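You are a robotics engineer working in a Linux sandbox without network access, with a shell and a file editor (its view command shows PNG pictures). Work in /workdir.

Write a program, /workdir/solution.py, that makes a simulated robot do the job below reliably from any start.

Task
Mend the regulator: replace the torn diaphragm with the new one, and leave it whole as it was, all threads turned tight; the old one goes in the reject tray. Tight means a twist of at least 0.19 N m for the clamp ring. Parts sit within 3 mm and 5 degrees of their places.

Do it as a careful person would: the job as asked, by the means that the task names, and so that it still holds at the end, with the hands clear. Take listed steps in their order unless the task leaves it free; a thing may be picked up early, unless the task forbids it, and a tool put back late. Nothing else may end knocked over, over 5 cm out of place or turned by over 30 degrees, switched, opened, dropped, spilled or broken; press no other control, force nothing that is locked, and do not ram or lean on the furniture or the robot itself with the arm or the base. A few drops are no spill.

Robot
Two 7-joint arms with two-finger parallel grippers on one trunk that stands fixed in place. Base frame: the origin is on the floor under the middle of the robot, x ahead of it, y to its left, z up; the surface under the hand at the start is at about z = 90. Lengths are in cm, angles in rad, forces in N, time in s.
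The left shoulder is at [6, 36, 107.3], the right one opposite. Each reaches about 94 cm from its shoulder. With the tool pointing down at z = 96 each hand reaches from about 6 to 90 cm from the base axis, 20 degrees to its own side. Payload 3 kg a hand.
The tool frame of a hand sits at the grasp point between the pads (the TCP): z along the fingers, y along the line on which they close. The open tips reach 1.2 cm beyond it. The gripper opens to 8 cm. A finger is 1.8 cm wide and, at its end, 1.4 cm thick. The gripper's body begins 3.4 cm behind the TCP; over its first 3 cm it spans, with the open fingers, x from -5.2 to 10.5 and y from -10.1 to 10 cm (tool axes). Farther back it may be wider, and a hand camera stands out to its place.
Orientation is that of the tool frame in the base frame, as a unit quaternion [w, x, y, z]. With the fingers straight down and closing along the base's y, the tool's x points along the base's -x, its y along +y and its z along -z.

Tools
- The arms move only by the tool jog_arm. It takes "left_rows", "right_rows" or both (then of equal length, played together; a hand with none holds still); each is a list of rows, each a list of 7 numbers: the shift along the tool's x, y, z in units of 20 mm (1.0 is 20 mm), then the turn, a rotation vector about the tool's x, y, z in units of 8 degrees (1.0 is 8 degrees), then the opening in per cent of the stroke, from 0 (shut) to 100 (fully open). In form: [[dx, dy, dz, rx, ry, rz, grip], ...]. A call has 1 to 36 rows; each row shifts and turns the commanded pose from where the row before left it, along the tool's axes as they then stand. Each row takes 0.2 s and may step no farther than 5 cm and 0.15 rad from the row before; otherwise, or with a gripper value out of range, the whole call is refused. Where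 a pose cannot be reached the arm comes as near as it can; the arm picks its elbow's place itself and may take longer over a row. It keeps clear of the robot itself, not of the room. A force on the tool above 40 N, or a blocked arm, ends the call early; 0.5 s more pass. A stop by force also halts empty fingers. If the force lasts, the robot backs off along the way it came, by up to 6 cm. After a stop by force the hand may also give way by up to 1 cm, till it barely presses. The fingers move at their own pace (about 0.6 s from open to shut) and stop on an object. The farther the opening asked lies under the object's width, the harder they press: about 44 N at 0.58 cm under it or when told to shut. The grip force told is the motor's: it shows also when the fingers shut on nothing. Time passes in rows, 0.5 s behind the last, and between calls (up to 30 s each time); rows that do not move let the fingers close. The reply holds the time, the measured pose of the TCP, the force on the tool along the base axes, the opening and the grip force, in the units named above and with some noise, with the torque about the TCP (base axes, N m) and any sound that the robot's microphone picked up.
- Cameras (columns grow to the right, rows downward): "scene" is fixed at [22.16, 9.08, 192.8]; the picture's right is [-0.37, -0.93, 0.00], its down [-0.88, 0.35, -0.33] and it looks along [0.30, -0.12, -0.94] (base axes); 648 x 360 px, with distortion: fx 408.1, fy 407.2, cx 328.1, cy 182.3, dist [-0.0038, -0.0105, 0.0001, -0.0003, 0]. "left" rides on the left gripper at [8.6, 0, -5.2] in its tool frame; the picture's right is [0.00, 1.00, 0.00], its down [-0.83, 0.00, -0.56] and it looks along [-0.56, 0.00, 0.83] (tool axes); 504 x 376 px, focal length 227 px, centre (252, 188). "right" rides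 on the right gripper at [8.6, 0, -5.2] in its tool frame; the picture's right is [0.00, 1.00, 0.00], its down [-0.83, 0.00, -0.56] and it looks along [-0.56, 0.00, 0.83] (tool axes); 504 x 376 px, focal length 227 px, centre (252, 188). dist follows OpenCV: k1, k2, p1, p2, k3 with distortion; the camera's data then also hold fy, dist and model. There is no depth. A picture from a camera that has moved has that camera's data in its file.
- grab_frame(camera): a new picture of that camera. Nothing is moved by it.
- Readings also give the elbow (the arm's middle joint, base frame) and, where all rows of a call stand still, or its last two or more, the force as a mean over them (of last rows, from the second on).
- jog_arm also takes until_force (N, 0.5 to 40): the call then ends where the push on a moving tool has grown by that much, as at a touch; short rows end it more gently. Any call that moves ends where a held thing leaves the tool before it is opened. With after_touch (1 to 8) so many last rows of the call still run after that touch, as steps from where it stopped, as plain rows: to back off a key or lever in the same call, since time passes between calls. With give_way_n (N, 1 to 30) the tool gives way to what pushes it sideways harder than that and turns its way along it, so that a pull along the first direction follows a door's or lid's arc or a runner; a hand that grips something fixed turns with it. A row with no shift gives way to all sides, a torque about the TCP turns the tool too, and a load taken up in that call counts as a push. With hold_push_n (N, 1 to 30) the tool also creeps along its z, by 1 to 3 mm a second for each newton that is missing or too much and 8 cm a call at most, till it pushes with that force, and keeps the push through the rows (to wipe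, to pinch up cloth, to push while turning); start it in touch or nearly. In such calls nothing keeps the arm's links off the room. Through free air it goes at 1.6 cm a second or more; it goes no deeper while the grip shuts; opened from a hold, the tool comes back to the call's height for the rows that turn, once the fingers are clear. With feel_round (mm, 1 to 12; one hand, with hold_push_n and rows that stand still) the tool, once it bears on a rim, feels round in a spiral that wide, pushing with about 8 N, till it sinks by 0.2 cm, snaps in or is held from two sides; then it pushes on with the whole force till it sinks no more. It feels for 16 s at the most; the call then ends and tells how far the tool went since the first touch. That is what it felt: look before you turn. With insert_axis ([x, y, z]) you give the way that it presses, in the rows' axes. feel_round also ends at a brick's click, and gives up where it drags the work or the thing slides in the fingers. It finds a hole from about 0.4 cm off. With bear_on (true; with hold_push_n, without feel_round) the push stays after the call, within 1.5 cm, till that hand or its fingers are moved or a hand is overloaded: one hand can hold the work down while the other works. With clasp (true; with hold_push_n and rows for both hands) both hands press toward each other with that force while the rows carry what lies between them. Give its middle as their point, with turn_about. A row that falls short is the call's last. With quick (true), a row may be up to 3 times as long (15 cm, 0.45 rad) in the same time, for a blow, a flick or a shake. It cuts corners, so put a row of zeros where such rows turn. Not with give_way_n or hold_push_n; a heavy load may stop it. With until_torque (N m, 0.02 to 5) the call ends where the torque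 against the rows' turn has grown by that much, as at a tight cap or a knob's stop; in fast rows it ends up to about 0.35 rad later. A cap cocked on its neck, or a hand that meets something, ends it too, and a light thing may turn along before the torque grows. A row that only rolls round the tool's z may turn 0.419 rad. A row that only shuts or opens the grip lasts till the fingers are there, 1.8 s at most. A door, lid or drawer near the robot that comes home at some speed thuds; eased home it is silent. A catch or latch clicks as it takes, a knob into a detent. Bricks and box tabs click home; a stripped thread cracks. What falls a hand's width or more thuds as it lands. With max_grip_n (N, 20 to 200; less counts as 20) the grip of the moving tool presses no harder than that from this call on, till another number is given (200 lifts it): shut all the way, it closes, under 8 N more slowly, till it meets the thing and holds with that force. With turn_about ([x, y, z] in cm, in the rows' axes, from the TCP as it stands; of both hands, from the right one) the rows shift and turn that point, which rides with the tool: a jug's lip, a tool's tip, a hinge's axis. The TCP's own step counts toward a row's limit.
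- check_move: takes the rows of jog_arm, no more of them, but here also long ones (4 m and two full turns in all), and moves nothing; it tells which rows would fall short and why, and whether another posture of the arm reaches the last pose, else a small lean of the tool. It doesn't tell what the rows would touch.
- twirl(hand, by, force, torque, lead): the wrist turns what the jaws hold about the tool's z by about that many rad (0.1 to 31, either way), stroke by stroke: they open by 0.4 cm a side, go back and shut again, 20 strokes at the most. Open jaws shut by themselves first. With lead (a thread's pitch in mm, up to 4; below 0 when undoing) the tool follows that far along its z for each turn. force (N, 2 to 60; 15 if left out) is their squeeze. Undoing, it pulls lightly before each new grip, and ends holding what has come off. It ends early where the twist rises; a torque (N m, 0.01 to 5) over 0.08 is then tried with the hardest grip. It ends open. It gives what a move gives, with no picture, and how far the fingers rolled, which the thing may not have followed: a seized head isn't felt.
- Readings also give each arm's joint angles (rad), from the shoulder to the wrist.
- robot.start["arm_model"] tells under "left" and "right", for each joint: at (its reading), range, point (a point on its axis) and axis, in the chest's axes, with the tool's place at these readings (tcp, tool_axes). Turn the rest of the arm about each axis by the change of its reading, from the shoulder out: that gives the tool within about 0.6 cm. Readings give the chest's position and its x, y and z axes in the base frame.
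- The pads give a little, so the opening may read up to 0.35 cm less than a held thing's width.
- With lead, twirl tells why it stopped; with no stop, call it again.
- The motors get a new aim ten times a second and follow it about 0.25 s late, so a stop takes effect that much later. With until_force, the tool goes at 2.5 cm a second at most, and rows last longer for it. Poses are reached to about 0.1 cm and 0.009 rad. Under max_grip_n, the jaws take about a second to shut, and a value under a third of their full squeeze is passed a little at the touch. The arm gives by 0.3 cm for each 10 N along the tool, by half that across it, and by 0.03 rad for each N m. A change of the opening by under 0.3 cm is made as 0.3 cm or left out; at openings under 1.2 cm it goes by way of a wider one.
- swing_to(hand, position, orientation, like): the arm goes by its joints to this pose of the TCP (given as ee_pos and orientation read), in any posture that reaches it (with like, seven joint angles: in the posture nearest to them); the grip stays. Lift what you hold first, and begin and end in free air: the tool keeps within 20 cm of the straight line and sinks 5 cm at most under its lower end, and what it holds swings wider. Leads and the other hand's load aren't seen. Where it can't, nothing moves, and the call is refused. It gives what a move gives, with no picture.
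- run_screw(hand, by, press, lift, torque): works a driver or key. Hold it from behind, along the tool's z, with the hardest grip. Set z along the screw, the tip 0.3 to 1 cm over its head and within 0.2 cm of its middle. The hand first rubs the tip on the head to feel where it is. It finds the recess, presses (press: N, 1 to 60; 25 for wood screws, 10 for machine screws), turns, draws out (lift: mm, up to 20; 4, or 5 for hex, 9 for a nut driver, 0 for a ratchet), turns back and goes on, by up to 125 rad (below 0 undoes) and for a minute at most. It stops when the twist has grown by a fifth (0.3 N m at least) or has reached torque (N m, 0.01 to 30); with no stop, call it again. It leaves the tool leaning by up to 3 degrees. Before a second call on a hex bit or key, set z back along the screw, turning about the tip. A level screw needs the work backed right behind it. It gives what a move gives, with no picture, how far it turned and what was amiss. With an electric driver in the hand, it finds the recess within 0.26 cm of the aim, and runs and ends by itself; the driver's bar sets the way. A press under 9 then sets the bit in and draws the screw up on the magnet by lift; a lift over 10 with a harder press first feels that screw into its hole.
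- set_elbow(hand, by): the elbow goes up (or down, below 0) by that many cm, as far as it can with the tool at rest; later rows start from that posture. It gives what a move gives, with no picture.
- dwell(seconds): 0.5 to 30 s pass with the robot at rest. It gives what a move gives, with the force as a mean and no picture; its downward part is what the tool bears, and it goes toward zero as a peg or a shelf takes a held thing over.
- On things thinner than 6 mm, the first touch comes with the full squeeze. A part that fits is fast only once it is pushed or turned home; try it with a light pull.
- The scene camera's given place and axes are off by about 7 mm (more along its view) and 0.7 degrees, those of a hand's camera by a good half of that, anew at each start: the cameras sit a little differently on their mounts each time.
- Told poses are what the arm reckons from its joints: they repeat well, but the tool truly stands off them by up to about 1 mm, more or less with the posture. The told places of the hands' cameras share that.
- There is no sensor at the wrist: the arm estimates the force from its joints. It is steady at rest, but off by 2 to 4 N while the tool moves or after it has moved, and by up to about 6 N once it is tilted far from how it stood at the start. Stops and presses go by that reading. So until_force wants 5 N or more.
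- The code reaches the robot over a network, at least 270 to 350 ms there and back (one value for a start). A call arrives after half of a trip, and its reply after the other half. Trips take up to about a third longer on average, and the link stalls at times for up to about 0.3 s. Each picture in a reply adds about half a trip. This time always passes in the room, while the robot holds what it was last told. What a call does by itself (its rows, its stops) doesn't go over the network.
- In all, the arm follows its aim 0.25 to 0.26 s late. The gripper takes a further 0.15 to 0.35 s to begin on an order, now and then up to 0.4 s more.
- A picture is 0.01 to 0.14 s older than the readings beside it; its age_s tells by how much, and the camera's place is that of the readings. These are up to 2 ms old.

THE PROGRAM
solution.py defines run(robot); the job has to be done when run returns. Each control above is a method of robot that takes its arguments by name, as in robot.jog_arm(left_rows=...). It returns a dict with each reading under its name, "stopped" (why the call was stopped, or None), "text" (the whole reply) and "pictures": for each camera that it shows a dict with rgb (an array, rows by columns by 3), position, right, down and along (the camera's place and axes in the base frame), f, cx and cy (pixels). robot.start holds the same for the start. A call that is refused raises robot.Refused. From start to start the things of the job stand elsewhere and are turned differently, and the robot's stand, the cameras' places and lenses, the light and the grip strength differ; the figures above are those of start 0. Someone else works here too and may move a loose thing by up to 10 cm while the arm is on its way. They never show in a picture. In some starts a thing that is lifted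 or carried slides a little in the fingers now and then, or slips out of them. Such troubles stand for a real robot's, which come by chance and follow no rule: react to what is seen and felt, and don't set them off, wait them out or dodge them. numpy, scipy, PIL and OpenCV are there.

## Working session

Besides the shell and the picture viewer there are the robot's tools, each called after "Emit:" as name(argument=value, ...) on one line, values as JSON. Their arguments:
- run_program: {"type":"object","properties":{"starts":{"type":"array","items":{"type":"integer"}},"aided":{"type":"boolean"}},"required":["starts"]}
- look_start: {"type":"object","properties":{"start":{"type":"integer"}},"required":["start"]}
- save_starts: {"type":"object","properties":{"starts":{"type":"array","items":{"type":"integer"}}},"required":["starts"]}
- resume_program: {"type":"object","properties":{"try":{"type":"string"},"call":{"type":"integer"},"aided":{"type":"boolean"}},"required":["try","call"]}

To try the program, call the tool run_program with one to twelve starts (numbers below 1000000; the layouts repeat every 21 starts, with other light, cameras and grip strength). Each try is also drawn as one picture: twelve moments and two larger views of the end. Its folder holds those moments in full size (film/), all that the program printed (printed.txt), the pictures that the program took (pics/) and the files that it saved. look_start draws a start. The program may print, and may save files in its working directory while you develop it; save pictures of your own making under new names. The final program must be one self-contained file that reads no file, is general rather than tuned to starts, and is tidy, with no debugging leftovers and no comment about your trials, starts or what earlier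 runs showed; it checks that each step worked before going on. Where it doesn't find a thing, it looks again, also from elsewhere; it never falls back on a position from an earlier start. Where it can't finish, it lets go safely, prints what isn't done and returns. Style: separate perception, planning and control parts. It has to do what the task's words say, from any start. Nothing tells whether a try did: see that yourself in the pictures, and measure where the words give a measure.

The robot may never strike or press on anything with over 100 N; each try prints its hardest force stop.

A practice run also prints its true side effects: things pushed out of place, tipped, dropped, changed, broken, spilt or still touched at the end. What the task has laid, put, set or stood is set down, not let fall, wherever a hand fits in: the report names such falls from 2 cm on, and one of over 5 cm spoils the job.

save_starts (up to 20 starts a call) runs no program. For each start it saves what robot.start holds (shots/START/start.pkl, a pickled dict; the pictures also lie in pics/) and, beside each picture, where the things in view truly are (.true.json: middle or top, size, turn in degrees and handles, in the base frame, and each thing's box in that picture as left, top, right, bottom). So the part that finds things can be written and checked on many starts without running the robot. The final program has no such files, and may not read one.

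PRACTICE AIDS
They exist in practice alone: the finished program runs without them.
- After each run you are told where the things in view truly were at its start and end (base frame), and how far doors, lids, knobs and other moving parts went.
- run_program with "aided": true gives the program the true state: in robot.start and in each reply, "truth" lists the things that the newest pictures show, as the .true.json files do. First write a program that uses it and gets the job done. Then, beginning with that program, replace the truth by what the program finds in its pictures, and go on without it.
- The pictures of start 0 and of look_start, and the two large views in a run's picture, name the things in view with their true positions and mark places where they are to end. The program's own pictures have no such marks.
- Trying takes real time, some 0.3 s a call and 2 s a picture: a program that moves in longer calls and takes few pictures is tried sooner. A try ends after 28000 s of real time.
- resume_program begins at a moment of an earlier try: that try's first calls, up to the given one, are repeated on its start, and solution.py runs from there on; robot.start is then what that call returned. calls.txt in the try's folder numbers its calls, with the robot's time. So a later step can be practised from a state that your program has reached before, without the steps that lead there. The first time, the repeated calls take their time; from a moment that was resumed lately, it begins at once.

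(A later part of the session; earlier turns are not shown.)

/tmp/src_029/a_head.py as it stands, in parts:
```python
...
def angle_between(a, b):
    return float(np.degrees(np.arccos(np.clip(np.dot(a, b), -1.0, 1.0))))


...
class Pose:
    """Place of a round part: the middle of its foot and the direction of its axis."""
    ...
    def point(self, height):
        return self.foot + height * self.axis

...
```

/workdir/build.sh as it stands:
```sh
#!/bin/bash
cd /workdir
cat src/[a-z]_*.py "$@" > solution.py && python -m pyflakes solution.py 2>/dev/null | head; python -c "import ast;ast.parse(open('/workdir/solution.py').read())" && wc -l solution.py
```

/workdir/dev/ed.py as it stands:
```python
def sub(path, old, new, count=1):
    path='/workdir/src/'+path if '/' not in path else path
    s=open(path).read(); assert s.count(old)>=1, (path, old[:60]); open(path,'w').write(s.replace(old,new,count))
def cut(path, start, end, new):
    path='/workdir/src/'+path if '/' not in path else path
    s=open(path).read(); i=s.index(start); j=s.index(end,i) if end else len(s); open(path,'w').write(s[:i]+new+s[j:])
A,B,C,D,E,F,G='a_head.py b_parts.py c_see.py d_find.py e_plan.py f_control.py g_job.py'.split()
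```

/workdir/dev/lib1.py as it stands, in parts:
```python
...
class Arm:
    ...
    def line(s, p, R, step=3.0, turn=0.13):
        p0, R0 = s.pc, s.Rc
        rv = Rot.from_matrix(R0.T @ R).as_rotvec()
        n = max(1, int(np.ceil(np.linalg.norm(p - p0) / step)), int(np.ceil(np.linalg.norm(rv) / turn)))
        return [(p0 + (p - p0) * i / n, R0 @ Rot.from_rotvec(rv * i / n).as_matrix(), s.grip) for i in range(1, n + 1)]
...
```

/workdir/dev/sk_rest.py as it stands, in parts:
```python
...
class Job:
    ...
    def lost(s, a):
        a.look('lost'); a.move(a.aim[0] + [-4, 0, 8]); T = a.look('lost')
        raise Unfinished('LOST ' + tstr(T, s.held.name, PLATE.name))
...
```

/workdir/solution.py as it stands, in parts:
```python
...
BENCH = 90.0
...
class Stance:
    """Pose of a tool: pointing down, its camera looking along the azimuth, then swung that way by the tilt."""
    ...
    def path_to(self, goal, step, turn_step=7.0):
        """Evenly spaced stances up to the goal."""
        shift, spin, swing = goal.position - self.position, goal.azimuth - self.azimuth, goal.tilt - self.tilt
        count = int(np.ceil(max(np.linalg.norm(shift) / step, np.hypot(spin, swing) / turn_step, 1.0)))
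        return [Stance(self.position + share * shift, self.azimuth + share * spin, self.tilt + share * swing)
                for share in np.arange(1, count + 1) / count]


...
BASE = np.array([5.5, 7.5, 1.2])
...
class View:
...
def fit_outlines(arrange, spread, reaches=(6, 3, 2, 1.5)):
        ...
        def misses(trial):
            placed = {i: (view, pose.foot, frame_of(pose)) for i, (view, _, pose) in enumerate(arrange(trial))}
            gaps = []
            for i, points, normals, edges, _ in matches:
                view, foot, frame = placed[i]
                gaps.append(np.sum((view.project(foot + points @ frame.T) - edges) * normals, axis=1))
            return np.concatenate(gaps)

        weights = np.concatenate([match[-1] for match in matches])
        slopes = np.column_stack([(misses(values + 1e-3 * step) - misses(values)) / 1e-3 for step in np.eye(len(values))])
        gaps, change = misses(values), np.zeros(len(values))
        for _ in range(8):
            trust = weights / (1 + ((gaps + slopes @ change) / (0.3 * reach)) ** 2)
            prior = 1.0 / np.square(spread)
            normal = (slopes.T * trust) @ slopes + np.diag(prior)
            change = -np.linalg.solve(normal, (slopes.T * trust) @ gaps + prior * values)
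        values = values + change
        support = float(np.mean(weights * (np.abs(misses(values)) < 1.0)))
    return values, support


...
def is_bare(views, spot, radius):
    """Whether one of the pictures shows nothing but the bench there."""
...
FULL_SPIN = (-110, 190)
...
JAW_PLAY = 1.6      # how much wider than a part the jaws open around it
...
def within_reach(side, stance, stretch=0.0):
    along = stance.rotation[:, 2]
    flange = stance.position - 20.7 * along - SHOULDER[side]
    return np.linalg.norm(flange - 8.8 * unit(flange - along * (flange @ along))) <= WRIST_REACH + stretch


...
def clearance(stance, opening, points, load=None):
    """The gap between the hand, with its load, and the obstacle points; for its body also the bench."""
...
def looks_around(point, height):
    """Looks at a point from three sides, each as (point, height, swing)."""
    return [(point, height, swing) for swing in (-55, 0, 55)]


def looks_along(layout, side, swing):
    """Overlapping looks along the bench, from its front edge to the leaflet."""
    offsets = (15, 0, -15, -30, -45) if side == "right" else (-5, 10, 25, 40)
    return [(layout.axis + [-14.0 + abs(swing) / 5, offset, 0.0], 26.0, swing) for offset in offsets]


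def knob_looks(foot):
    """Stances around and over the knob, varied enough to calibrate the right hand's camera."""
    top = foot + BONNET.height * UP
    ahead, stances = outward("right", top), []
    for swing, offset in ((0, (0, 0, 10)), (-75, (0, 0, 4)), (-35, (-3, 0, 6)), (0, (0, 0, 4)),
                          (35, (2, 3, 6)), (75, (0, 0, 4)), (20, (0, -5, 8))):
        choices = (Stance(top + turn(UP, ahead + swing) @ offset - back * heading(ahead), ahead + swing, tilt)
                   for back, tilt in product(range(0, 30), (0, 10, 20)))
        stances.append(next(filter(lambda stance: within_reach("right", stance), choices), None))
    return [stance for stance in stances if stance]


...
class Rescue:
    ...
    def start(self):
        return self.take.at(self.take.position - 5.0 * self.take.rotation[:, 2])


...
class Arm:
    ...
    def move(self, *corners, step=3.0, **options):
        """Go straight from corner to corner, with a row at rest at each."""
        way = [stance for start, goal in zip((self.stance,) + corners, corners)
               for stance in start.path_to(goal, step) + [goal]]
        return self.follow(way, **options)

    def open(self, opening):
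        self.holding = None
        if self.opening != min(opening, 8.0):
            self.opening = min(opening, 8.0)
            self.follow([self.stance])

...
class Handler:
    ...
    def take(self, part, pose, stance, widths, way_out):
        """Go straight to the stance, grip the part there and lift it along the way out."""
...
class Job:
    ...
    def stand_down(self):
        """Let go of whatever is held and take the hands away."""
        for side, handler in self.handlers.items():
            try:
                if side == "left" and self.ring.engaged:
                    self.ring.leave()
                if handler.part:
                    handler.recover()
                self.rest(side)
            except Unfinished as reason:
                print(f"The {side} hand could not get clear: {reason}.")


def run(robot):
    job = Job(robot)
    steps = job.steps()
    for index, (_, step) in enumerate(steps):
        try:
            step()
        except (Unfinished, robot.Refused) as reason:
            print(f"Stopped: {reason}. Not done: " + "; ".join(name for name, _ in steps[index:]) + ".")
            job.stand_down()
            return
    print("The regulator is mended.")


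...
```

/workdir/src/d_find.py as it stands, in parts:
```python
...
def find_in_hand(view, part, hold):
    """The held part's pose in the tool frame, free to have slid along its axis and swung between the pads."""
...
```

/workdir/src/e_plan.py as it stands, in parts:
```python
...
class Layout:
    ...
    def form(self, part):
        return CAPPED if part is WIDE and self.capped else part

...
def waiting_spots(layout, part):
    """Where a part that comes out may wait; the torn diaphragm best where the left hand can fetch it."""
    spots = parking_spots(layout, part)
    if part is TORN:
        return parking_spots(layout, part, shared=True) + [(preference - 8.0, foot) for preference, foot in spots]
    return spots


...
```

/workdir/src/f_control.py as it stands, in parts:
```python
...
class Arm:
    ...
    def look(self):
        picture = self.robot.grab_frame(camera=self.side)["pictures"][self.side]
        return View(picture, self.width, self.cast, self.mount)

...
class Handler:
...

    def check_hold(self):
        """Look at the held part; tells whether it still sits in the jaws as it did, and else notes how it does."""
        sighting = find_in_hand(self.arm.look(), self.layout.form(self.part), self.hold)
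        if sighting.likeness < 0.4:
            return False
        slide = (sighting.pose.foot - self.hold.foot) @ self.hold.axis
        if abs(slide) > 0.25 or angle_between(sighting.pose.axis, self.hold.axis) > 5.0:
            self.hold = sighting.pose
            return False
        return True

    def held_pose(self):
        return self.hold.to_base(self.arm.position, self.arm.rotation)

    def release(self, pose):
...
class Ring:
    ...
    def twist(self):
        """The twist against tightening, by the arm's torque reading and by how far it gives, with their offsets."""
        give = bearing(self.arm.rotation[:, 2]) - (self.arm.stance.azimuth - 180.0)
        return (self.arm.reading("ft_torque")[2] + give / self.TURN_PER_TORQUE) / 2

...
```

```bash
cd /workdir/dev; cat > e34.py <<'E'
from ed import *
cut(F, '    def check_hold(self):', '    def held_pose', '''    def check_hold(self):
        """Look at the held part and note how it now sits; tells whether it can still be put where it should go."""
        sighting = find_in_hand(self.arm.look(), self.layout.form(self.part), self.hold)
        if sighting.likeness < 0.4:
            return False
        slide = (sighting.pose.foot - self.hold.foot) @ self.hold.axis
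        if abs(slide) > 0.6 or angle_between(sighting.pose.axis, self.hold.axis) > 5.0:
            self.hold = sighting.pose
            return False
        if slide < -0.2:
            self.hold = Pose(self.hold.point(slide), self.hold.axis)
        return True

''')
E
python e34.py; cd ..; sed "s/  */ /g" runs/031_start65/trace.txt | grep -B8 -A22 "does not go down" | grep -v "route ->\|look [0-9]\|can_reach -> True\|search -> True\|observe -> True" | sed 's/ spring//g; s/ diaphragm//g; s/\[ /[/g; s/ \]/]/g; s/stopped in row [0-9]* (right hand): the force on the tool changed by as much as was asked; the commanded//' | cut -c1-150 | head -40; echo; sed "s/  */ /g" runs/031_start69/trace.txt | grep -B2 -A7 "!! put\|!! take" | grep -v "route ->\|look [0-9]\|can_reach -> True\|search \|observe -> True" | sed 's/ spring//g; s/ diaphragm//g; s/\[ /[/g; s/ \]/]/g' | cut -c1-150 | head -40
```

```text
 415.6 take thin P([59.97 2.08 98.25] t0 b0) S([59.97 2.08 100.05] az40 t0) [1.52 1.52] [S([59.97 2.08 102.25] az40 t0)]
 422.8 shut 1.5
 424.8 put [52.96 -19.98 90.] 100 0
 430.0 find_in_hand -> Sight(thin P([0.03 0. 1.84] t179 b-173) L0.94 true [53.0, -20.0] z92.5 t0)
 435.4 STOP  [53.02, -19.95, 92.64] [-0.2, -0.7, 1.5] 1.48
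 436.8 !! put Setback the thin does not go down into its place
 436.8 recover 
 438.2 lay_down 0
 447.2 STOP  [51.94, -43.99, 92.62] [0.7, 0.3, 1.1] 1.48
 447.2 note thin P([51.94 -43.99 90.81] t0 b-40) True
 450.3 search thin
 465.1 find_lying -> Sight(thin P([51.89 -43.97 90.13] t0 b122) L0.90 true [51.9, -44.0] z90.0 t0)
 465.1 find_lying -> Sight(thin P([51.92 -43.97 90.07] t1 b144) L0.91 true [51.9, -44.0] z90.0 t0)

 377.7 STOP stopped in row 12 (right hand): the held thing left the tool; the commanded pose is now the measured [59.46, -22.79, 109.88] [0.2, -1.5, -
 377.7 !! put Setback the part slipped out of the jaws
 377.7 recover 
 377.7 note bonnet P([59.5 -22.76 104.53] t0 b-124) True
--
 534.0 find_in_hand -> Sight(thin P([-0.11 -0.01 4.22] t179 b-164) L0.82 true [62.9, -23.1] z90.0 t0)
 534.0 !! put Setback the thin has shifted in the jaws
 534.0 recover 
 536.1 lay_down 0
 547.6 note thin P([51.86 8.88 89.99] t1 b-48) True
--
 643.7 find_in_hand -> Sight(new P([-0. -0.01 2.51] t179 b-172) L0.74 true [59.8, -3.1] z100.3 t0)
 643.7 !! put Setback the new has shifted in the jaws
 643.7 recover 
 645.7 lay_down 2
 655.4 note new P([48.13 -29.06 90.04] t0 b-143) True
--
 740.4 STOP stopped in row 13 (right hand): the held thing left the tool; the commanded pose is now the measured [57.02, 0.9, 101.56] [0.0, -1.1, -0.5
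 740.4 !! put Setback the part slipped out of the jaws
 740.4 recover 
 740.4 note thin P([57.07 0.9 99.83] t0 b15) True
```

```bash
cd /workdir; ./build.sh; python -m pyflakes solution.py; awk 'length>120 {print FILENAME": "FNR": "length": "substr($0,1,200)}' src/*.py; python - <<'E'
import re,ast
s=open('/workdir/solution.py').read(); t=ast.parse(s)
names=set()
for n in ast.walk(t):
    if isinstance(n,(ast.FunctionDef,ast.ClassDef)): names.add(n.name)
for n in t.body:
    if isinstance(n,ast.Assign):
        for x in ast.walk(n.targets[0]):
            if isinstance(x,ast.Name): names.add(x.id)
    if isinstance(n,(ast.Import,ast.ImportFrom)):
        names|={a.asname or a.name for a in n.names}
print('used once:',[n for n in names if len(re.findall(r'\b'+n+r'\b',s))<2])
E
which pycodestyle flake8 pylint
```

```text
1703 solution.py
src/b_parts.py: 93: 121: REGULATOR = (BASE, (1.2, 6.0, 6.2), (5.2, 2.1, 7.2), (3.0, 3.0, 7.2), (2.2, 2.2, 8.35))   # base, pipes, gauge, body, cup
src/c_see.py: 217: 122:         slopes = np.column_stack([(misses(values + 1e-3 * step) - misses(values)) / 1e-3 for step in np.eye(len(values))])
src/e_plan.py: 233: 122:         if all(np.linalg.norm(foot - other) > 3.0 for other in chosen) and is_bare(layout.views, foot, part.radius + 1.5):
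src/e_plan.py: 357: 126:         if aside < FULL_SPIN[1] and widths[1] < 6.5 and within_reach(side, take) and clearance(take, widths[1], skin) > -0.15:
src/e_plan.py: 370: 123:             gap = min(clearance(stance, widths[1] + JAW_PLAY, points) for stance in [take] + take.path_to(plan.start, 2.5))
src/f_control.py: 50: 121:         way = [step for start, goal in zip([self.stance] + corners, corners) for step in start.path_to(goal, 15.0, 25.0)]
src/f_control.py: 184: 124:         for looks in [looks_around(layout.lost[part], 14.0)] + [looks_along(layout, side, swing) for swing in (0, -55, 55)]:
src/g_job.py: 29: 122:         for count, (x, y, azimuth) in enumerate(((52, -20, 0), (56, -2, 0), (48, 12, 10), (58, -32, 20), (60, -12, -30))):
used once: []
python3.13: No module named pyflakes
which: no pycodestyle in (/usr/local/sbin:/usr/local/bin:/usr/sbin:/usr/bin:/sbin:/bin)
which: no flake8 in (/usr/local/sbin:/usr/local/bin:/usr/sbin:/usr/bin:/sbin:/bin)
which: no pylint in (/usr/local/sbin:/usr/local/bin:/usr/sbin:/usr/bin:/sbin:/bin)
```

```bash
cd /workdir/dev; cat > e35.py <<'E'
from ed import *
sub(B, '''REGULATOR = (BASE, (1.2, 6.0, 6.2), (5.2, 2.1, 7.2), (3.0, 3.0, 7.2), (2.2, 2.2, 8.35))   # base, pipes, gauge, body, cup
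''', '''PIPES, GAUGE, HOUSING, CUP = (1.2, 6.0, 6.2), (5.2, 2.1, 7.2), (3.0, 3.0, 7.2), (2.2, 2.2, 8.35)
REGULATOR = (BASE, PIPES, GAUGE, HOUSING, CUP)
''')
sub(C, '''        slopes = np.column_stack([(misses(values + 1e-3 * step) - misses(values)) / 1e-3 for step in np.eye(len(values))])
        gaps, change = misses(values), np.zeros(len(values))
''', '''        gaps, change = misses(values), np.zeros(len(values))
        slopes = np.column_stack([(misses(values + 1e-3 * step) - gaps) / 1e-3 for step in np.eye(len(values))])
''')
sub(E, '''        if all(np.linalg.norm(foot - other) > 3.0 for other in chosen) and is_bare(layout.views, foot, part.radius + 1.5):
''', '''        apart = all(np.linalg.norm(foot - other) > 3.0 for other in chosen)
        if apart and is_bare(layout.views, foot, part.radius + 1.5):
''')
sub(E, '''        if aside < FULL_SPIN[1] and widths[1] < 6.5 and within_reach(side, take) and clearance(take, widths[1], skin) > -0.15:
''', '''        reached = aside < FULL_SPIN[1] and within_reach(side, take)
        if reached and widths[1] < 6.5 and clearance(take, widths[1], skin) > -0.15:
''')
sub(E, '''            gap = min(clearance(stance, widths[1] + JAW_PLAY, points) for stance in [take] + take.path_to(plan.start, 2.5))
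''', '''            way = [take] + take.path_to(plan.start, 2.5)
            gap = min(clearance(stance, widths[1] + JAW_PLAY, points) for stance in way)
''')
sub(F, '''        way = [step for start, goal in zip([self.stance] + corners, corners) for step in start.path_to(goal, 15.0, 25.0)]
''', '''        legs = zip([self.stance] + corners, corners)
        way = [step for start, goal in legs for step in start.path_to(goal, 15.0, 25.0)]
''')
sub(F, '''        for looks in [looks_around(layout.lost[part], 14.0)] + [looks_along(layout, side, swing) for swing in (0, -55, 55)]:
''', '''        sweeps = [looks_along(layout, side, swing) for swing in (0, -55, 55)]
        for looks in [looks_around(layout.lost[part], 14.0)] + sweeps:
''')
sub(E, '''def knob_looks(foot):''', '''def first_looks():
    """Stances high over the bench from which the right hand looks while nothing is known of it."""
    places = ((52, -20, 0), (56, -2, 0), (48, 12, 10), (58, -32, 20), (60, -12, -30))
    return [Stance(np.array([x, y, BENCH + 34.0]), azimuth) for x, y, azimuth in places]


def knob_looks(foot):''')
sub(G, '''        for count, (x, y, azimuth) in enumerate(((52, -20, 0), (56, -2, 0), (48, 12, 10), (58, -32, 20), (60, -12, -30))):
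            self.right.move(Stance(np.array([x, y, 124.0]), azimuth))
''', '''        for count, stance in enumerate(first_looks()):
            self.right.move(stance)
''')
sub(G, '''            except Unfinished as reason:
                print(f"The {side} hand could not get clear''', '''            except Exception as reason:
                print(f"The {side} hand could not get clear''')
sub(G, '''        except (Unfinished, robot.Refused) as reason:
''', '''        except Exception as reason:     # whatever it is, the hands have to let go and get clear
''')
E
python e35.py; cd ..; ./build.sh; cat > dev/undef.py <<'E'
import symtable, builtins, re
s=open('/workdir/solution.py').read(); top=symtable.symtable(s,'s','exec')
g={x.get_name() for x in top.get_symbols() if x.is_assigned() or x.is_imported() or x.is_namespace()}
def walk(t):
    for x in t.get_symbols():
        n=x.get_name()
        if x.is_global() and x.is_referenced() and n not in g and not hasattr(builtins,n): print('undefined',n,t.get_name())
        if t.get_type()=='function' and x.is_local() and not x.is_referenced() and not n.startswith(('_','.')) and not any(n in [y.get_name() for y in c.get_symbols()] for c in t.get_children()) and n!='self': print('unused',n,t.get_name())
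    for c in t.get_children(): walk(c)
walk(top)
E
python dev/undef.py; awk 'length>120' solution.py; ./build.sh dev/harness.py
```

```text
1715 solution.py
unused around surface
unused marks outlines
unused cover outlines
unused axes find_lying
unused values lambda
unused covered find_base
unused up leaflet_front
unused radii skin_of
unused rise rate_azimuths
unused preference plan_carry
unused point looks_around
unused height looks_around
unused layout looks_along
unused swing looks_along
unused nearest settle
unused step move
unused side search
unused azimuth comes_up
1784 solution.py
```

Emit:
run_program(starts=[70,73,75,76,77,78,79,80,81,82,83,84], aided=true)

```text
start 70: the program ran to its end; ended at 937 s after 461 calls; force stops 0; side effects: none; picture: runs/032_start70/film.png
truly, at the start (base frame, cm): new diaphragm middle [61.7, -10.0, 90.9], turned 24.0 degrees; regulator bonnet middle [65.0, 2.0, 102.0], turned -90.0 degrees; clamp ring middle [65.0, 2.0, 98.4], turned -90.0 degrees; reject tray top [58.0, 27.0, 90.4], turned -90.0 degrees; reject tray middle [58.0, 27.0, 91.5], turned -90.0 degrees; leaflet middle [84.7, -27.1, 103.3], turned -85.0 degrees
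truly, at the end (base frame, cm): regulator bonnet middle [65.0, 2.0, 102.0], turned -92.0 degrees; clamp ring middle [65.0, 2.0, 98.4], turned -49.0 degrees; torn diaphragm middle [57.9, 26.9, 91.3], turned 3.0 degrees; reject tray top [58.0, 27.0, 90.4], turned -90.0 degrees; reject tray middle [58.0, 27.0, 91.5], turned -90.0 degrees
truly, parts that move: nitrogen bottle valve wheel turns from 0 (shut) to 180 (open) degrees: 0 at the start, 0 to 0 on the way, 0 at the end; first cupboard right door turns from 0 (shut) to 100 (open) degrees: 0 at the start, 0 to 0 on the way, 0 at the end; height gauge slider slides from 0 (shut) to 129 (open) mm: 0 at the start, 0 to 0 on the way, 0 at the end; first cupboard left door turns from 0 (shut) to 100 (open) degrees: 0 at the start, 0 to 0 on the way, 0 at the end
The regulator is mended.

start 73: the program ran to its end; ended at 962 s after 464 calls; force stops 0; side effects: none; picture: runs/032_start73/film.png
truly, at the start (base frame, cm): new diaphragm middle [56.9, -18.8, 90.9], turned -120.0 degrees; regulator bonnet middle [60.0, -3.0, 102.0], turned -90.0 degrees; clamp ring middle [60.0, -3.0, 98.4], turned -90.0 degrees; reject tray top [53.0, 22.0, 90.4], turned -90.0 degrees; reject tray middle [53.0, 22.0, 91.5], turned -90.0 degrees; cylinder piston middle [71.0, 34.0, 91.5], turned -90.0 degrees; leaflet middle [82.2, -23.3, 103.3], turned -92.0 degrees; height gauge slider middle [95.1, 30.0, 112.7], slid to 0.0 (shut 0.0, open 12.9); brass test block middle [70.0, 45.0, 91.8], turned -110.0 degrees
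truly, at the end (base frame, cm): regulator bonnet middle [60.0, -2.9, 102.0], turned -91.0 degrees; clamp ring middle [60.0, -3.0, 98.4], turned -52.0 degrees; torn diaphragm middle [53.0, 21.9, 91.3], turned -110.0 degrees; reject tray top [53.0, 22.0, 90.4], turned -90.0 degrees; reject tray middle [53.0, 22.0, 91.5], turned -90.0 degrees; brass test block middle [70.0, 45.0, 91.8], turned -110.0 degrees; cylinder piston middle [71.0, 34.0, 91.5], turned -90.0 degrees
truly, parts that move: height gauge slider slides from 0 (shut) to 129 (open) mm: 0 at the start, 0 to 0 on the way, 0 at the end; nitrogen bottle valve wheel turns from 0 (shut) to 180 (open) degrees: 0 at the start, 0 to 0 on the way, 0 at the end; first cupboard right door turns from 0 (shut) to 100 (open) degrees: 0 at the start, 0 to 0 on the way, 0 at the end; first cupboard left door turns from 0 (shut) to 100 (open) degrees: 0 at the start, 0 to 0 on the way, 0 at the end
The regulator is mended.

start 75: the program ran to its end; ended at 1059 s after 530 calls; force stops 0; side effects: none; picture: runs/032_start75/film.png
truly, at the start (base frame, cm): new diaphragm middle [59.1, -20.0, 90.9], turned 86.0 degrees; regulator bonnet middle [60.0, -3.0, 102.0], turned -90.0 degrees; clamp ring middle [60.0, -3.0, 98.4], turned -90.0 degrees; reject tray top [53.0, 22.0, 90.4], turned -90.0 degrees; leaflet middle [79.1, -10.5, 103.3], turned -93.0 degrees; nitrogen bottle valve wheel middle [100.0, -18.0, 130.4], turned to 0.0 degrees (shut 0.0, open 180.0); reject tray middle [53.0, 22.0, 91.5], turned -90.0 degrees
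truly, at the end (base frame, cm): regulator bonnet middle [60.0, -3.0, 102.0], turned -117.0 degrees; clamp ring middle [60.0, -3.0, 98.4], turned -88.0 degrees; torn diaphragm middle [52.9, 21.9, 91.3], turned -146.0 degrees; reject tray top [53.0, 22.0, 90.4], turned -90.0 degrees; reject tray middle [53.0, 22.0, 91.5], turned -90.0 degrees; brass test block middle [70.0, 45.0, 91.8], turned -110.0 degrees; cylinder piston middle [71.0, 34.0, 91.5], turned -90.0 degrees
truly, parts that move: nitrogen bottle valve wheel turns from 0 (shut) to 180 (open) degrees: 0 at the start, 0 to 0 on the way, 0 at the end; first cupboard right door turns from 0 (shut) to 100 (open) degrees: 0 at the start, 0 to 0 on the way, 0 at the end; height gauge slider slides from 0 (shut) to 129 (open) mm: 0 at the start, 0 to 0 on the way, 0 at the end; first cupboard left door turns from 0 (shut) to 100 (open) degrees: 0 at the start, 0 to 0 on the way, 0 at the end
Trying again: the part slipped out of the jaws.
Trying again: the part slipped out of the jaws.
The regulator is mended.

start 76: the program ran to its end; ended at 1060 s after 525 calls; force stops 0; side effects: none; picture: runs/032_start76/film.png
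truly, at the start (base frame, cm): new diaphragm middle [59.0, -17.6, 90.9], turned -38.0 degrees; regulator bonnet middle [70.0, -3.0, 102.0], turned -90.0 degrees; clamp ring middle [70.0, -3.0, 98.4], turned -90.0 degrees; reject tray top [63.0, 22.0, 90.4], turned -90.0 degrees; reject tray middle [63.0, 22.0, 91.5], turned -90.0 degrees
truly, at the end (base frame, cm): regulator bonnet middle [70.1, -3.0, 102.0], turned -88.0 degrees; clamp ring middle [70.0, -3.0, 98.4], turned -45.0 degrees; torn diaphragm middle [62.9, 21.7, 91.3], turned -150.0 degrees; reject tray top [63.0, 22.0, 90.4], turned -90.0 degrees; reject tray middle [63.0, 22.0, 91.5], turned -90.0 degrees
truly, parts that move: first cupboard right door turns from 0 (shut) to 100 (open) degrees: 0 at the start, 0 to 0 on the way, 0 at the end; first cupboard left door turns from 0 (shut) to 100 (open) degrees: 0 at the start, 0 to 0 on the way, 0 at the end
Trying again: the part slipped out of the jaws.
The regulator is mended.

start 77: the program ran to its end; ended at 965 s after 466 calls; force stops 0; side effects: none; picture: runs/032_start77/film.png
truly, at the start (base frame, cm): new diaphragm middle [56.4, -23.2, 90.9], turned -58.0 degrees; regulator bonnet middle [60.0, -3.0, 102.0], turned -90.0 degrees; clamp ring middle [60.0, -3.0, 98.4], turned -90.0 degrees; reject tray top [53.0, 22.0, 90.4], turned -90.0 degrees; cylinder piston middle [71.0, 34.0, 91.5], turned -90.0 degrees; height gauge slider middle [95.1, 30.0, 112.7], slid to 0.0 (shut 0.0, open 12.9); reject tray middle [53.0, 22.0, 91.5], turned -90.0 degrees; brass test block middle [70.0, 45.0, 91.8], turned -110.0 degrees; leaflet middle [78.5, -13.6, 103.3], turned -84.0 degrees; aluminium test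 block middle [71.0, 53.0, 92.0], turned -78.0 degrees; coil tester armature middle [86.0, 55.0, 96.2], slid to -0.0 (shut 0.0, open 1.0)
truly, at the end (base frame, cm): regulator bonnet middle [60.0, -3.0, 102.0], turned -89.0 degrees; clamp ring middle [60.0, -3.0, 98.4], turned -48.0 degrees; torn diaphragm middle [53.0, 22.0, 91.3], turned -150.0 degrees; reject tray top [53.0, 22.0, 90.4], turned -90.0 degrees; reject tray middle [53.0, 22.0, 91.5], turned -90.0 degrees; brass test block middle [70.0, 45.0, 91.8], turned -110.0 degrees; cylinder piston middle [71.0, 34.0, 91.5], turned -90.0 degrees
truly, parts that move: height gauge slider slides from 0 (shut) to 129 (open) mm: 0 at the start, 0 to 0 on the way, 0 at the end; coil tester armature slides from 0 (shut) to 10 (open) mm: -0 at the start, -0 to -0 on the way, -0 at the end; first cupboard right door turns from 0 (shut) to 100 (open) degrees: 0 at the start, 0 to 0 on the way, 0 at the end; first cupboard left door turns from 0 (shut) to 100 (open) degrees: 0 at the start, 0 to 0 on the way, 0 at the end
The regulator is mended.

start 78: the program ran to its end; ended at 971 s after 475 calls; force stops 0; side effects: none; picture: runs/032_start78/film.png
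truly, at the start (base frame, cm): new diaphragm middle [59.4, -17.4, 90.9], turned 19.0 degrees; regulator bonnet middle [65.0, -3.0, 102.0], turned -90.0 degrees; clamp ring middle [65.0, -3.0, 98.4], turned -90.0 degrees; reject tray top [58.0, 22.0, 90.4], turned -90.0 degrees; reject tray middle [58.0, 22.0, 91.5], turned -90.0 degrees; cylinder piston middle [76.0, 34.0, 91.5], turned -90.0 degrees; height gauge slider middle [100.1, 30.0, 112.7], slid to 0.0 (shut 0.0, open 12.9); brass test block middle [75.0, 45.0, 91.8], turned -110.0 degrees
truly, at the end (base frame, cm): regulator bonnet middle [65.0, -3.0, 102.0], turned -90.0 degrees; clamp ring middle [65.0, -3.0, 98.4], turned 15.0 degrees; torn diaphragm middle [57.8, 21.7, 91.3], turned -134.0 degrees; reject tray top [58.0, 22.0, 90.4], turned -90.0 degrees; reject tray middle [58.0, 22.0, 91.5], turned -90.0 degrees
truly, parts that move: height gauge slider slides from 0 (shut) to 129 (open) mm: 0 at the start, 0 to 0 on the way, 0 at the end; first cupboard right door turns from 0 (shut) to 100 (open) degrees: 0 at the start, 0 to 0 on the way, 0 at the end; first cupboard left door turns from 0 (shut) to 100 (open) degrees: 0 at the start, 0 to 0 on the way, 0 at the end
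Trying again: the part slipped out of the jaws.
The regulator is mended.

start 79: the program ran to its end; ended at 969 s after 485 calls; force stops 0; side effects: none; picture: runs/032_start79/film.png
truly, at the start (base frame, cm): new diaphragm middle [66.4, -20.6, 90.9], turned -110.0 degrees; regulator bonnet middle [70.0, 7.0, 102.0], turned -90.0 degrees; clamp ring middle [70.0, 7.0, 98.4], turned -90.0 degrees; reject tray top [63.0, 32.0, 90.4], turned -90.0 degrees; reject tray middle [63.0, 32.0, 91.5], turned -90.0 degrees; cylinder piston middle [81.0, 44.0, 91.5], turned -90.0 degrees; brass test block middle [80.0, 55.0, 91.8], turned -110.0 degrees
truly, at the end (base frame, cm): regulator bonnet middle [70.1, 7.0, 102.0], turned -90.0 degrees; clamp ring middle [70.0, 7.0, 98.4], turned -53.0 degrees; torn diaphragm middle [62.9, 32.0, 91.3], turned -10.0 degrees; reject tray top [63.0, 32.0, 90.4], turned -90.0 degrees; reject tray middle [63.0, 32.0, 91.5], turned -90.0 degrees
truly, parts that move: nitrogen bottle valve wheel turns from 0 (shut) to 180 (open) degrees: 0 at the start, 0 to 0 on the way, 0 at the end; first cupboard right door turns from 0 (shut) to 100 (open) degrees: 0 at the start, 0 to 0 on the way, 0 at the end; height gauge slider slides from 0 (shut) to 129 (open) mm: 0 at the start, 0 to 0 on the way, 0 at the end; first cupboard left door turns from 0 (shut) to 100 (open) degrees: 0 at the start, 0 to 0 on the way, 0 at the end
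The regulator is mended.

start 80: the program ran to its end; ended at 1220 s after 622 calls; force stops 0; side effects: none; picture: runs/032_start80/film.png
truly, at the start (base frame, cm): new diaphragm middle [66.8, -21.3, 90.9], turned 13.0 degrees; regulator bonnet middle [75.0, -8.0, 102.0], turned -90.0 degrees; clamp ring middle [75.0, -8.0, 98.4], turned -90.0 degrees; reject tray top [68.0, 17.0, 90.4], turned -90.0 degrees; reject tray middle [68.0, 17.0, 91.5], turned -90.0 degrees
truly, at the end (base frame, cm): new diaphragm middle [75.0, -8.0, 98.5], turned 13.0 degrees; regulator bonnet middle [75.0, -8.0, 102.0], turned -90.0 degrees; clamp ring middle [75.0, -8.0, 98.4], turned -21.0 degrees; torn diaphragm middle [67.1, -56.0, 90.9], turned -92.0 degrees; reject tray top [68.0, 17.0, 90.4], turned -90.0 degrees
truly, parts that move: first cupboard right door turns from 0 (shut) to 100 (open) degrees: 0 at the start, 0 to 0 on the way, 0 at the end
Stopped: the clamp ring does not get tight. Not done: tightening the clamp ring; putting the torn diaphragm in the reject tray.

start 81: the program ran to its end; ended at 980 s after 479 calls; force stops 0; side effects: none; picture: runs/032_start81/film.png
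truly, at the start (base frame, cm): new diaphragm middle [66.0, -18.2, 90.9], turned -108.0 degrees; regulator bonnet middle [70.0, -3.0, 102.0], turned -90.0 degrees; clamp ring middle [70.0, -3.0, 98.4], turned -90.0 degrees; reject tray top [63.0, 22.0, 90.4], turned -90.0 degrees; reject tray middle [63.0, 22.0, 91.5], turned -90.0 degrees; leaflet middle [90.8, -17.4, 103.3], turned -80.0 degrees; cylinder piston middle [81.0, 34.0, 91.5], turned -90.0 degrees
truly, at the end (base frame, cm): regulator bonnet middle [70.0, -3.0, 102.0], turned -90.0 degrees; clamp ring middle [70.0, -3.0, 98.4], turned -54.0 degrees; torn diaphragm middle [63.0, 21.9, 91.3], turned -150.0 degrees; reject tray top [63.0, 22.0, 90.4], turned -90.0 degrees; reject tray middle [63.0, 22.0, 91.5], turned -90.0 degrees
truly, parts that move: first cupboard right door turns from 0 (shut) to 100 (open) degrees: 0 at the start, 0 to 0 on the way, 0 at the end; first cupboard left door turns from 0 (shut) to 100 (open) degrees: 0 at the start, 0 to 0 on the way, 0 at the end; height gauge slider slides from 0 (shut) to 129 (open) mm: 0 at the start, 0 to 0 on the way, 0 at the end
The regulator is mended.

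start 82: the program ran to its end; ended at 979 s after 464 calls; force stops 0; side effects: none; picture: runs/032_start82/film.png
truly, at the start (base frame, cm): new diaphragm middle [70.5, -23.5, 90.9], turned -97.0 degrees; regulator bonnet middle [70.0, -3.0, 102.0], turned -90.0 degrees; clamp ring middle [70.0, -3.0, 98.4], turned -90.0 degrees; reject tray top [63.0, 22.0, 90.4], turned -90.0 degrees; reject tray middle [63.0, 22.0, 91.5], turned -90.0 degrees
truly, at the end (base frame, cm): regulator bonnet middle [70.0, -3.0, 102.0], turned -90.0 degrees; clamp ring middle [70.0, -3.0, 98.4], turned -53.0 degrees; torn diaphragm middle [62.9, 21.9, 91.3], turned -139.0 degrees; reject tray top [63.0, 22.0, 90.4], turned -90.0 degrees; reject tray middle [63.0, 22.0, 91.5], turned -90.0 degrees
truly, parts that move: first cupboard right door turns from 0 (shut) to 100 (open) degrees: 0 at the start, 0 to 0 on the way, 0 at the end; first cupboard left door turns from 0 (shut) to 100 (open) degrees: 0 at the start, 0 to 0 on the way, 0 at the end; height gauge slider slides from 0 (shut) to 129 (open) mm: 0 at the start, 0 to 0 on the way, 0 at the end
The regulator is mended.

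start 83: the program ran to its end; ended at 985 s after 498 calls; force stops 0; side effects: none; picture: runs/032_start83/film.png
truly, at the start (base frame, cm): new diaphragm middle [62.5, -24.7, 90.9], turned 150.0 degrees; regulator bonnet middle [70.0, -3.0, 102.0], turned -90.0 degrees; clamp ring middle [70.0, -3.0, 98.4], turned -90.0 degrees; reject tray top [63.0, 22.0, 90.4], turned -90.0 degrees; reject tray middle [63.0, 22.0, 91.5], turned -90.0 degrees
truly, at the end (base frame, cm): regulator bonnet middle [70.0, -3.0, 102.0], turned -90.0 degrees; clamp ring middle [70.0, -3.0, 98.4], turned 19.0 degrees; torn diaphragm middle [62.9, 21.9, 91.3], turned -101.0 degrees; reject tray top [63.0, 22.0, 90.4], turned -90.0 degrees; reject tray middle [63.0, 22.0, 91.5], turned -90.0 degrees
truly, parts that move: first cupboard right door turns from 0 (shut) to 100 (open) degrees: 0 at the start, 0 to 0 on the way, 0 at the end; first cupboard left door turns from 0 (shut) to 100 (open) degrees: 0 at the start, 0 to 0 on the way, 0 at the end
Trying again: the part slipped out of the jaws.
Trying again: the jaws missed the torn diaphragm.
The regulator is mended.

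start 84: the program ran to its end; ended at 921 s after 460 calls; force stops 0; side effects: none; picture: runs/032_start84/film.png
truly, at the start (base frame, cm): new diaphragm middle [50.9, -16.9, 90.9], turned 58.0 degrees; regulator bonnet middle [60.0, -3.0, 102.0], turned -90.0 degrees; clamp ring middle [60.0, -3.0, 98.4], turned -90.0 degrees; reject tray top [53.0, 22.0, 90.4], turned -90.0 degrees; reject tray middle [53.0, 22.0, 91.5], turned -90.0 degrees; leaflet middle [81.6, -27.4, 103.3], turned -97.0 degrees; cylinder piston middle [71.0, 34.0, 91.5], turned -90.0 degrees; height gauge slider middle [95.1, 30.0, 112.7], slid to 0.0 (shut 0.0, open 12.9)
truly, at the end (base frame, cm): regulator bonnet middle [60.1, -3.0, 102.0], turned -86.0 degrees; clamp ring middle [60.0, -3.0, 98.4], turned -60.0 degrees; torn diaphragm middle [52.9, 21.9, 91.3], turned -128.0 degrees; reject tray top [53.0, 22.0, 90.4], turned -90.0 degrees; reject tray middle [53.0, 22.0, 91.5], turned -90.0 degrees; brass test block middle [70.0, 45.0, 91.8], turned -110.0 degrees; cylinder piston middle [71.0, 34.0, 91.5], turned -90.0 degrees
truly, parts that move: height gauge slider slides from 0 (shut) to 129 (open) mm: 0 at the start, 0 to 0 on the way, 0 at the end; first cupboard right door turns from 0 (shut) to 100 (open) degrees: 0 at the start, 0 to 0 on the way, 0 at the end; first cupboard left door turns from 0 (shut) to 100 (open) degrees: 0 at the start, 0 to 0 on the way, 0 at the end
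The regulator is mended.
```

```bash
cd /workdir; cat dev/tw.py; awk '{printf "%s:%s(%s) ", $1,$5,$3; if (NR%8==0) print ""}' runs/032_start80/twist.txt | cut -c1-200; echo; sed "s/  */ /g" runs/032_start80/trace.txt | grep -n "undo\|screw\|tighten\|leave\|calibrate\|STOP" | cut -c1-200; sed "s/  */ /g" runs/032_start80/trace.txt | sed -n '/bring right torn/,/bring right new/p' | grep -v "route ->\|look [0-9]\|can_reach -> True\|search -> True\|observe -> True" | cut -c1-150
```

```text
import sys, numpy as np
np.set_printoptions(precision=2, suppress=True, linewidth=220)
for run in sys.argv[1:]:
    d=np.array([[float(l.split()[i]) for i in (0,2,4,6)] for l in open(f'/workdir/runs/{run}/twist.txt')])
    T=d[:,3]; G=2*d[:,2]-T; free=d[:,0]>130
    eT=T.copy(); eG=G.copy()
    for az in set(d[:,1]):
        m=d[:,1]==az; eT[m]-=np.median(T[m&free]); eG[m]-=np.median(G[m&free])
    k=np.where(d[:,0]<135)[0][:18]
    print(run,'sd T %.2f G %.2f'%(eT[free][4:].std(),eG[free][4:].std()),'dry',eT[:4],eG[:4]); print('  u',d[k,0]); print('  T',eT[k]); print('  G',eG[k]); print('  drift G',np.array([eG[i:i+12].mean() for i in range(4,free.sum()-6,12)]))
1100:0.22(21) 1100:0.13(8) 1100:0.12(-6) 1100:0.20(-20) 1100:0.18(21) 1100:0.14(8) 1100:0.05(-6) 1100:0.02(-20) 
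1086:0.06(21) 1072:0.16(8) 1059:0.16(-6) 1045:0.06(-20) 1031:0.01(21) 1018:0.13(8) 1004:-0.02(-6) 990:0.22(-20) 
976:0.06(21) 962:0.08(8) 949:-0.01(-6) 935:0.11(-20) 921:0.01(21) 908:0.11(8) 894:0.13(-6) 880:0.05(-20) 
866:0.04(21) 852:0.05(8) 839:-0.03(-6) 825:-0.04(-20) 811:0.02(21) 798:0.10(8) 784:0.17(-6) 770:-0.00(-20) 
756:0.08(21) 742:-0.02(8) 729:0.15(-6) 715:-0.03(-20) 701:-0.09(21) 688:-0.04(8) 674:0.01(-6) 660:-0.00(-20) 
646:-0.14(21) 632:0.02(8) 619:-0.03(-6) 605:0.03(-20) 591:0.02(21) 578:-0.02(8) 564:-0.04(-6) 550:0.01(-20) 
536:-0.02(21) 522:0.06(8) 509:-0.01(-6) 495:-0.08(-20) 481:-0.09(21) 468:-0.05(8) 454:0.02(-6) 440:-0.08(-20) 
426:-0.07(21) 412:-0.11(8) 399:-0.09(-6) 385:-0.07(-20) 371:-0.09(21) 358:-0.13(8) 344:-0.05(-6) 330:-0.05(-20) 
316:-0.16(21) 302:-0.01(8) 289:-0.13(-6) 275:-0.14(-20) 261:-0.15(21) 248:-0.03(8) 234:-0.10(-6) 220:-0.19(-20) 
206:-0.15(21) 192:-0.10(8) 179:-0.05(-6) 165:-0.13(-20) 151:-0.12(21) 138:-0.09(8) 124:-0.22(-6) 110:-0.13(-20) 
96:-0.16(21) 82:-0.21(8) 69:-0.21(-6) 55:-0.21(-20) 41:-0.19(21) 28:0.11(8) 14:0.07(-6) 0:-0.05(-20) 
-14:0.30(21) -28:0.17(8) -41:0.03(-6) -55:0.09(-20) -69:0.18(21) -82:0.15(8) -96:0.08(-6) -110:0.18(-20) 
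-124:0.14(21) -138:0.15(8) -151:-0.11(-6) -165:-0.08(-20) -179:0.32(21) -192:0.16(8) -206:0.09(-6) -220:-0.06(-20) 
-234:0.09(21) -248:-0.01(8) -261:0.06(-6) -275:0.05(-20) -289:0.29(21) -302:0.03(8) -316:-0.01(-6) -330:-0.07(-20) 
-344:-0.07(21) -358:0.14(8) -371:0.08(-6) -385:-0.14(-20) -399:0.25(21) -412:0.23(8) -426:-0.25(-6) -440:-0.11(-20) 
-454:0.16(21) -468:0.01(8) -481:-0.25(-6) -495:-0.15(-20) -509:0.19(21) -522:0.07(8) -536:-0.13(-6) -550:-0.10(-20) 
-564:0.06(21) -578:-0.01(8) -591:-0.16(-6) -605:-0.18(-20) -619:0.12(21) -632:-0.17(8) -646:-0.18(-6) -660:-0.02(-20) 
-674:-0.15(21) -688:0.03(8) -701:-0.32(-6) -715:-0.21(-20) 

16: 32.1 calibrate -> [[74.98 -8. 97.8 ] [ 0.16 -0.26 -0.71 0.12 0.17 -0.09] 0.96]
21: 38.1 undo 
27: 60.6 calibrate -> [[75.01 -8.03 97.8 ] [-0.14 0.44 -0.1 -0.2 0.35 0.04] 0.93]
28: 64.6 unscrew 
29: 336.7 leave 
185: 562.3 STOP stopped in row 16 (right hand): the force on the tool changed by as much as was asked; the commanded [67.09, -56.03, 92.55] [-0.3, -0.7, 1.0] 0.76
302: 741.4 tighten 
303: 753.9 screw_down 
304:1202.0 !! screw_down Unfinished the clamp ring does not get tight
305:1202.0 !! tighten Unfinished the clamp ring does not get tight
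306:1202.0 leave 
 498.9 bring right torn diaphragm 
 498.9 plan_carry -> Carry(r4.2 t0 20->-60 [65.98 4. 90. ])
 500.9 observe torn diaphragm 20 0
 504.5 search torn diaphragm
 519.5 find_lying -> Sight(torn diaphragm P([75.09 -7.96 97.64] t13 b-170) L0.66 true [75.0, -8.0] z97.6 t0)
 534.2 find_lying -> Sight(torn diaphragm P([75.08 -7.95 97.71] t11 b-158) L0.64 true [75.0, -8.0] z97.6 t0)
 534.2 note torn diaphragm P([75.08 -7.95 97.71] t11 b-158) False
 534.2 observe -> False
 534.2 plan_carry -> None
 534.2 rescue torn diaphragm
 534.2 plan_rescues Resc(r0.1 S([74.75 -8.08 99.73] az22 t5) w0.8 put-6)
 539.9 take torn diaphragm P([75.08 -7.95 97.71] t11 b-158) S([74.75 -8.08 99.73] az22 t5) [0.76 0.76] [S([ 74.75 -8.08 100.53] az22 t5) S([ 74.35 -8.
 547.2 shut 0.79
 550.6 lay_down -6
 562.3 STOP stopped in row 16 (right hand): the force on the tool changed by as much as was asked; the commanded [67.09, -56.03, 92.55] [-0.3, -0.7, 1
 562.3 note torn diaphragm P([ 67.04 -56.06 90.46] t0 b103) True
 565.5 search torn diaphragm
 580.8 find_lying -> Sight(torn diaphragm P([ 67.09 -56. 90.05] t3 b159) L0.66 true [67.1, -56.0] z90.0 t0)
 595.3 find_lying -> Sight(torn diaphragm P([ 67.09 -56. 90.01] t1 b173) L0.68 true [67.1, -56.0] z90.0 t0)
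 595.3 note torn diaphragm P([ 67.08 -56. 90. ] t0 b0) False
 595.3 plan_carry -> Carry(r4.0 t0 -80->-60 [65.98 4. 90. ])
 598.0 observe torn diaphragm -80 0
 603.2 note torn diaphragm P([ 67.1 -56. 90. ] t0 b0) False
 603.2 bring right new diaphragm 
```

```bash
cd /workdir/dev; cat > t28.py <<'E'
import sys, numpy as np, glob, os
from PIL import Image, ImageDraw
runs=[r for r in sorted(os.listdir('../runs')) if r[:3] in ('031','032') and os.path.getsize(f'../runs/{r}/twist.txt')>0]
W,H=300,150; im=Image.new('RGB',(W*4,H*6),'white'); dr=ImageDraw.Draw(im)
for k,run in enumerate(runs[:24]):
    d=np.array([[float(l.split()[i]) for i in (0,2,4,6,8)] for l in open(f'../runs/{run}/twist.txt')])
    T=d[:,3]; G=2*d[:,2]-T; x0,y0=k%4*W,k//4*H
    X=lambda u:x0+10+(1200-u)/1900*280; Y=lambda t:y0+100-t*70
    dr.rectangle([x0,y0,x0+W,y0+H],outline='grey'); dr.text((x0+5,y0+3),run+' w%.2f'%d[-1,4],fill='black')
    for t in (0,0.5,1): dr.line([x0,Y(t),x0+W,Y(t)],fill=(220,220,220))
    dr.line([X(0),y0,X(0),y0+H],fill=(220,220,220))
    dr.line([(X(u),Y(t)) for u,t in zip(d[8:,0],T[8:])],fill='blue'); dr.line([(X(u),Y(t)) for u,t in zip(d[8:,0],G[8:])],fill='red')
im.save('/tmp/m.png')
E
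python t28.py
```

```text
(no output)
```

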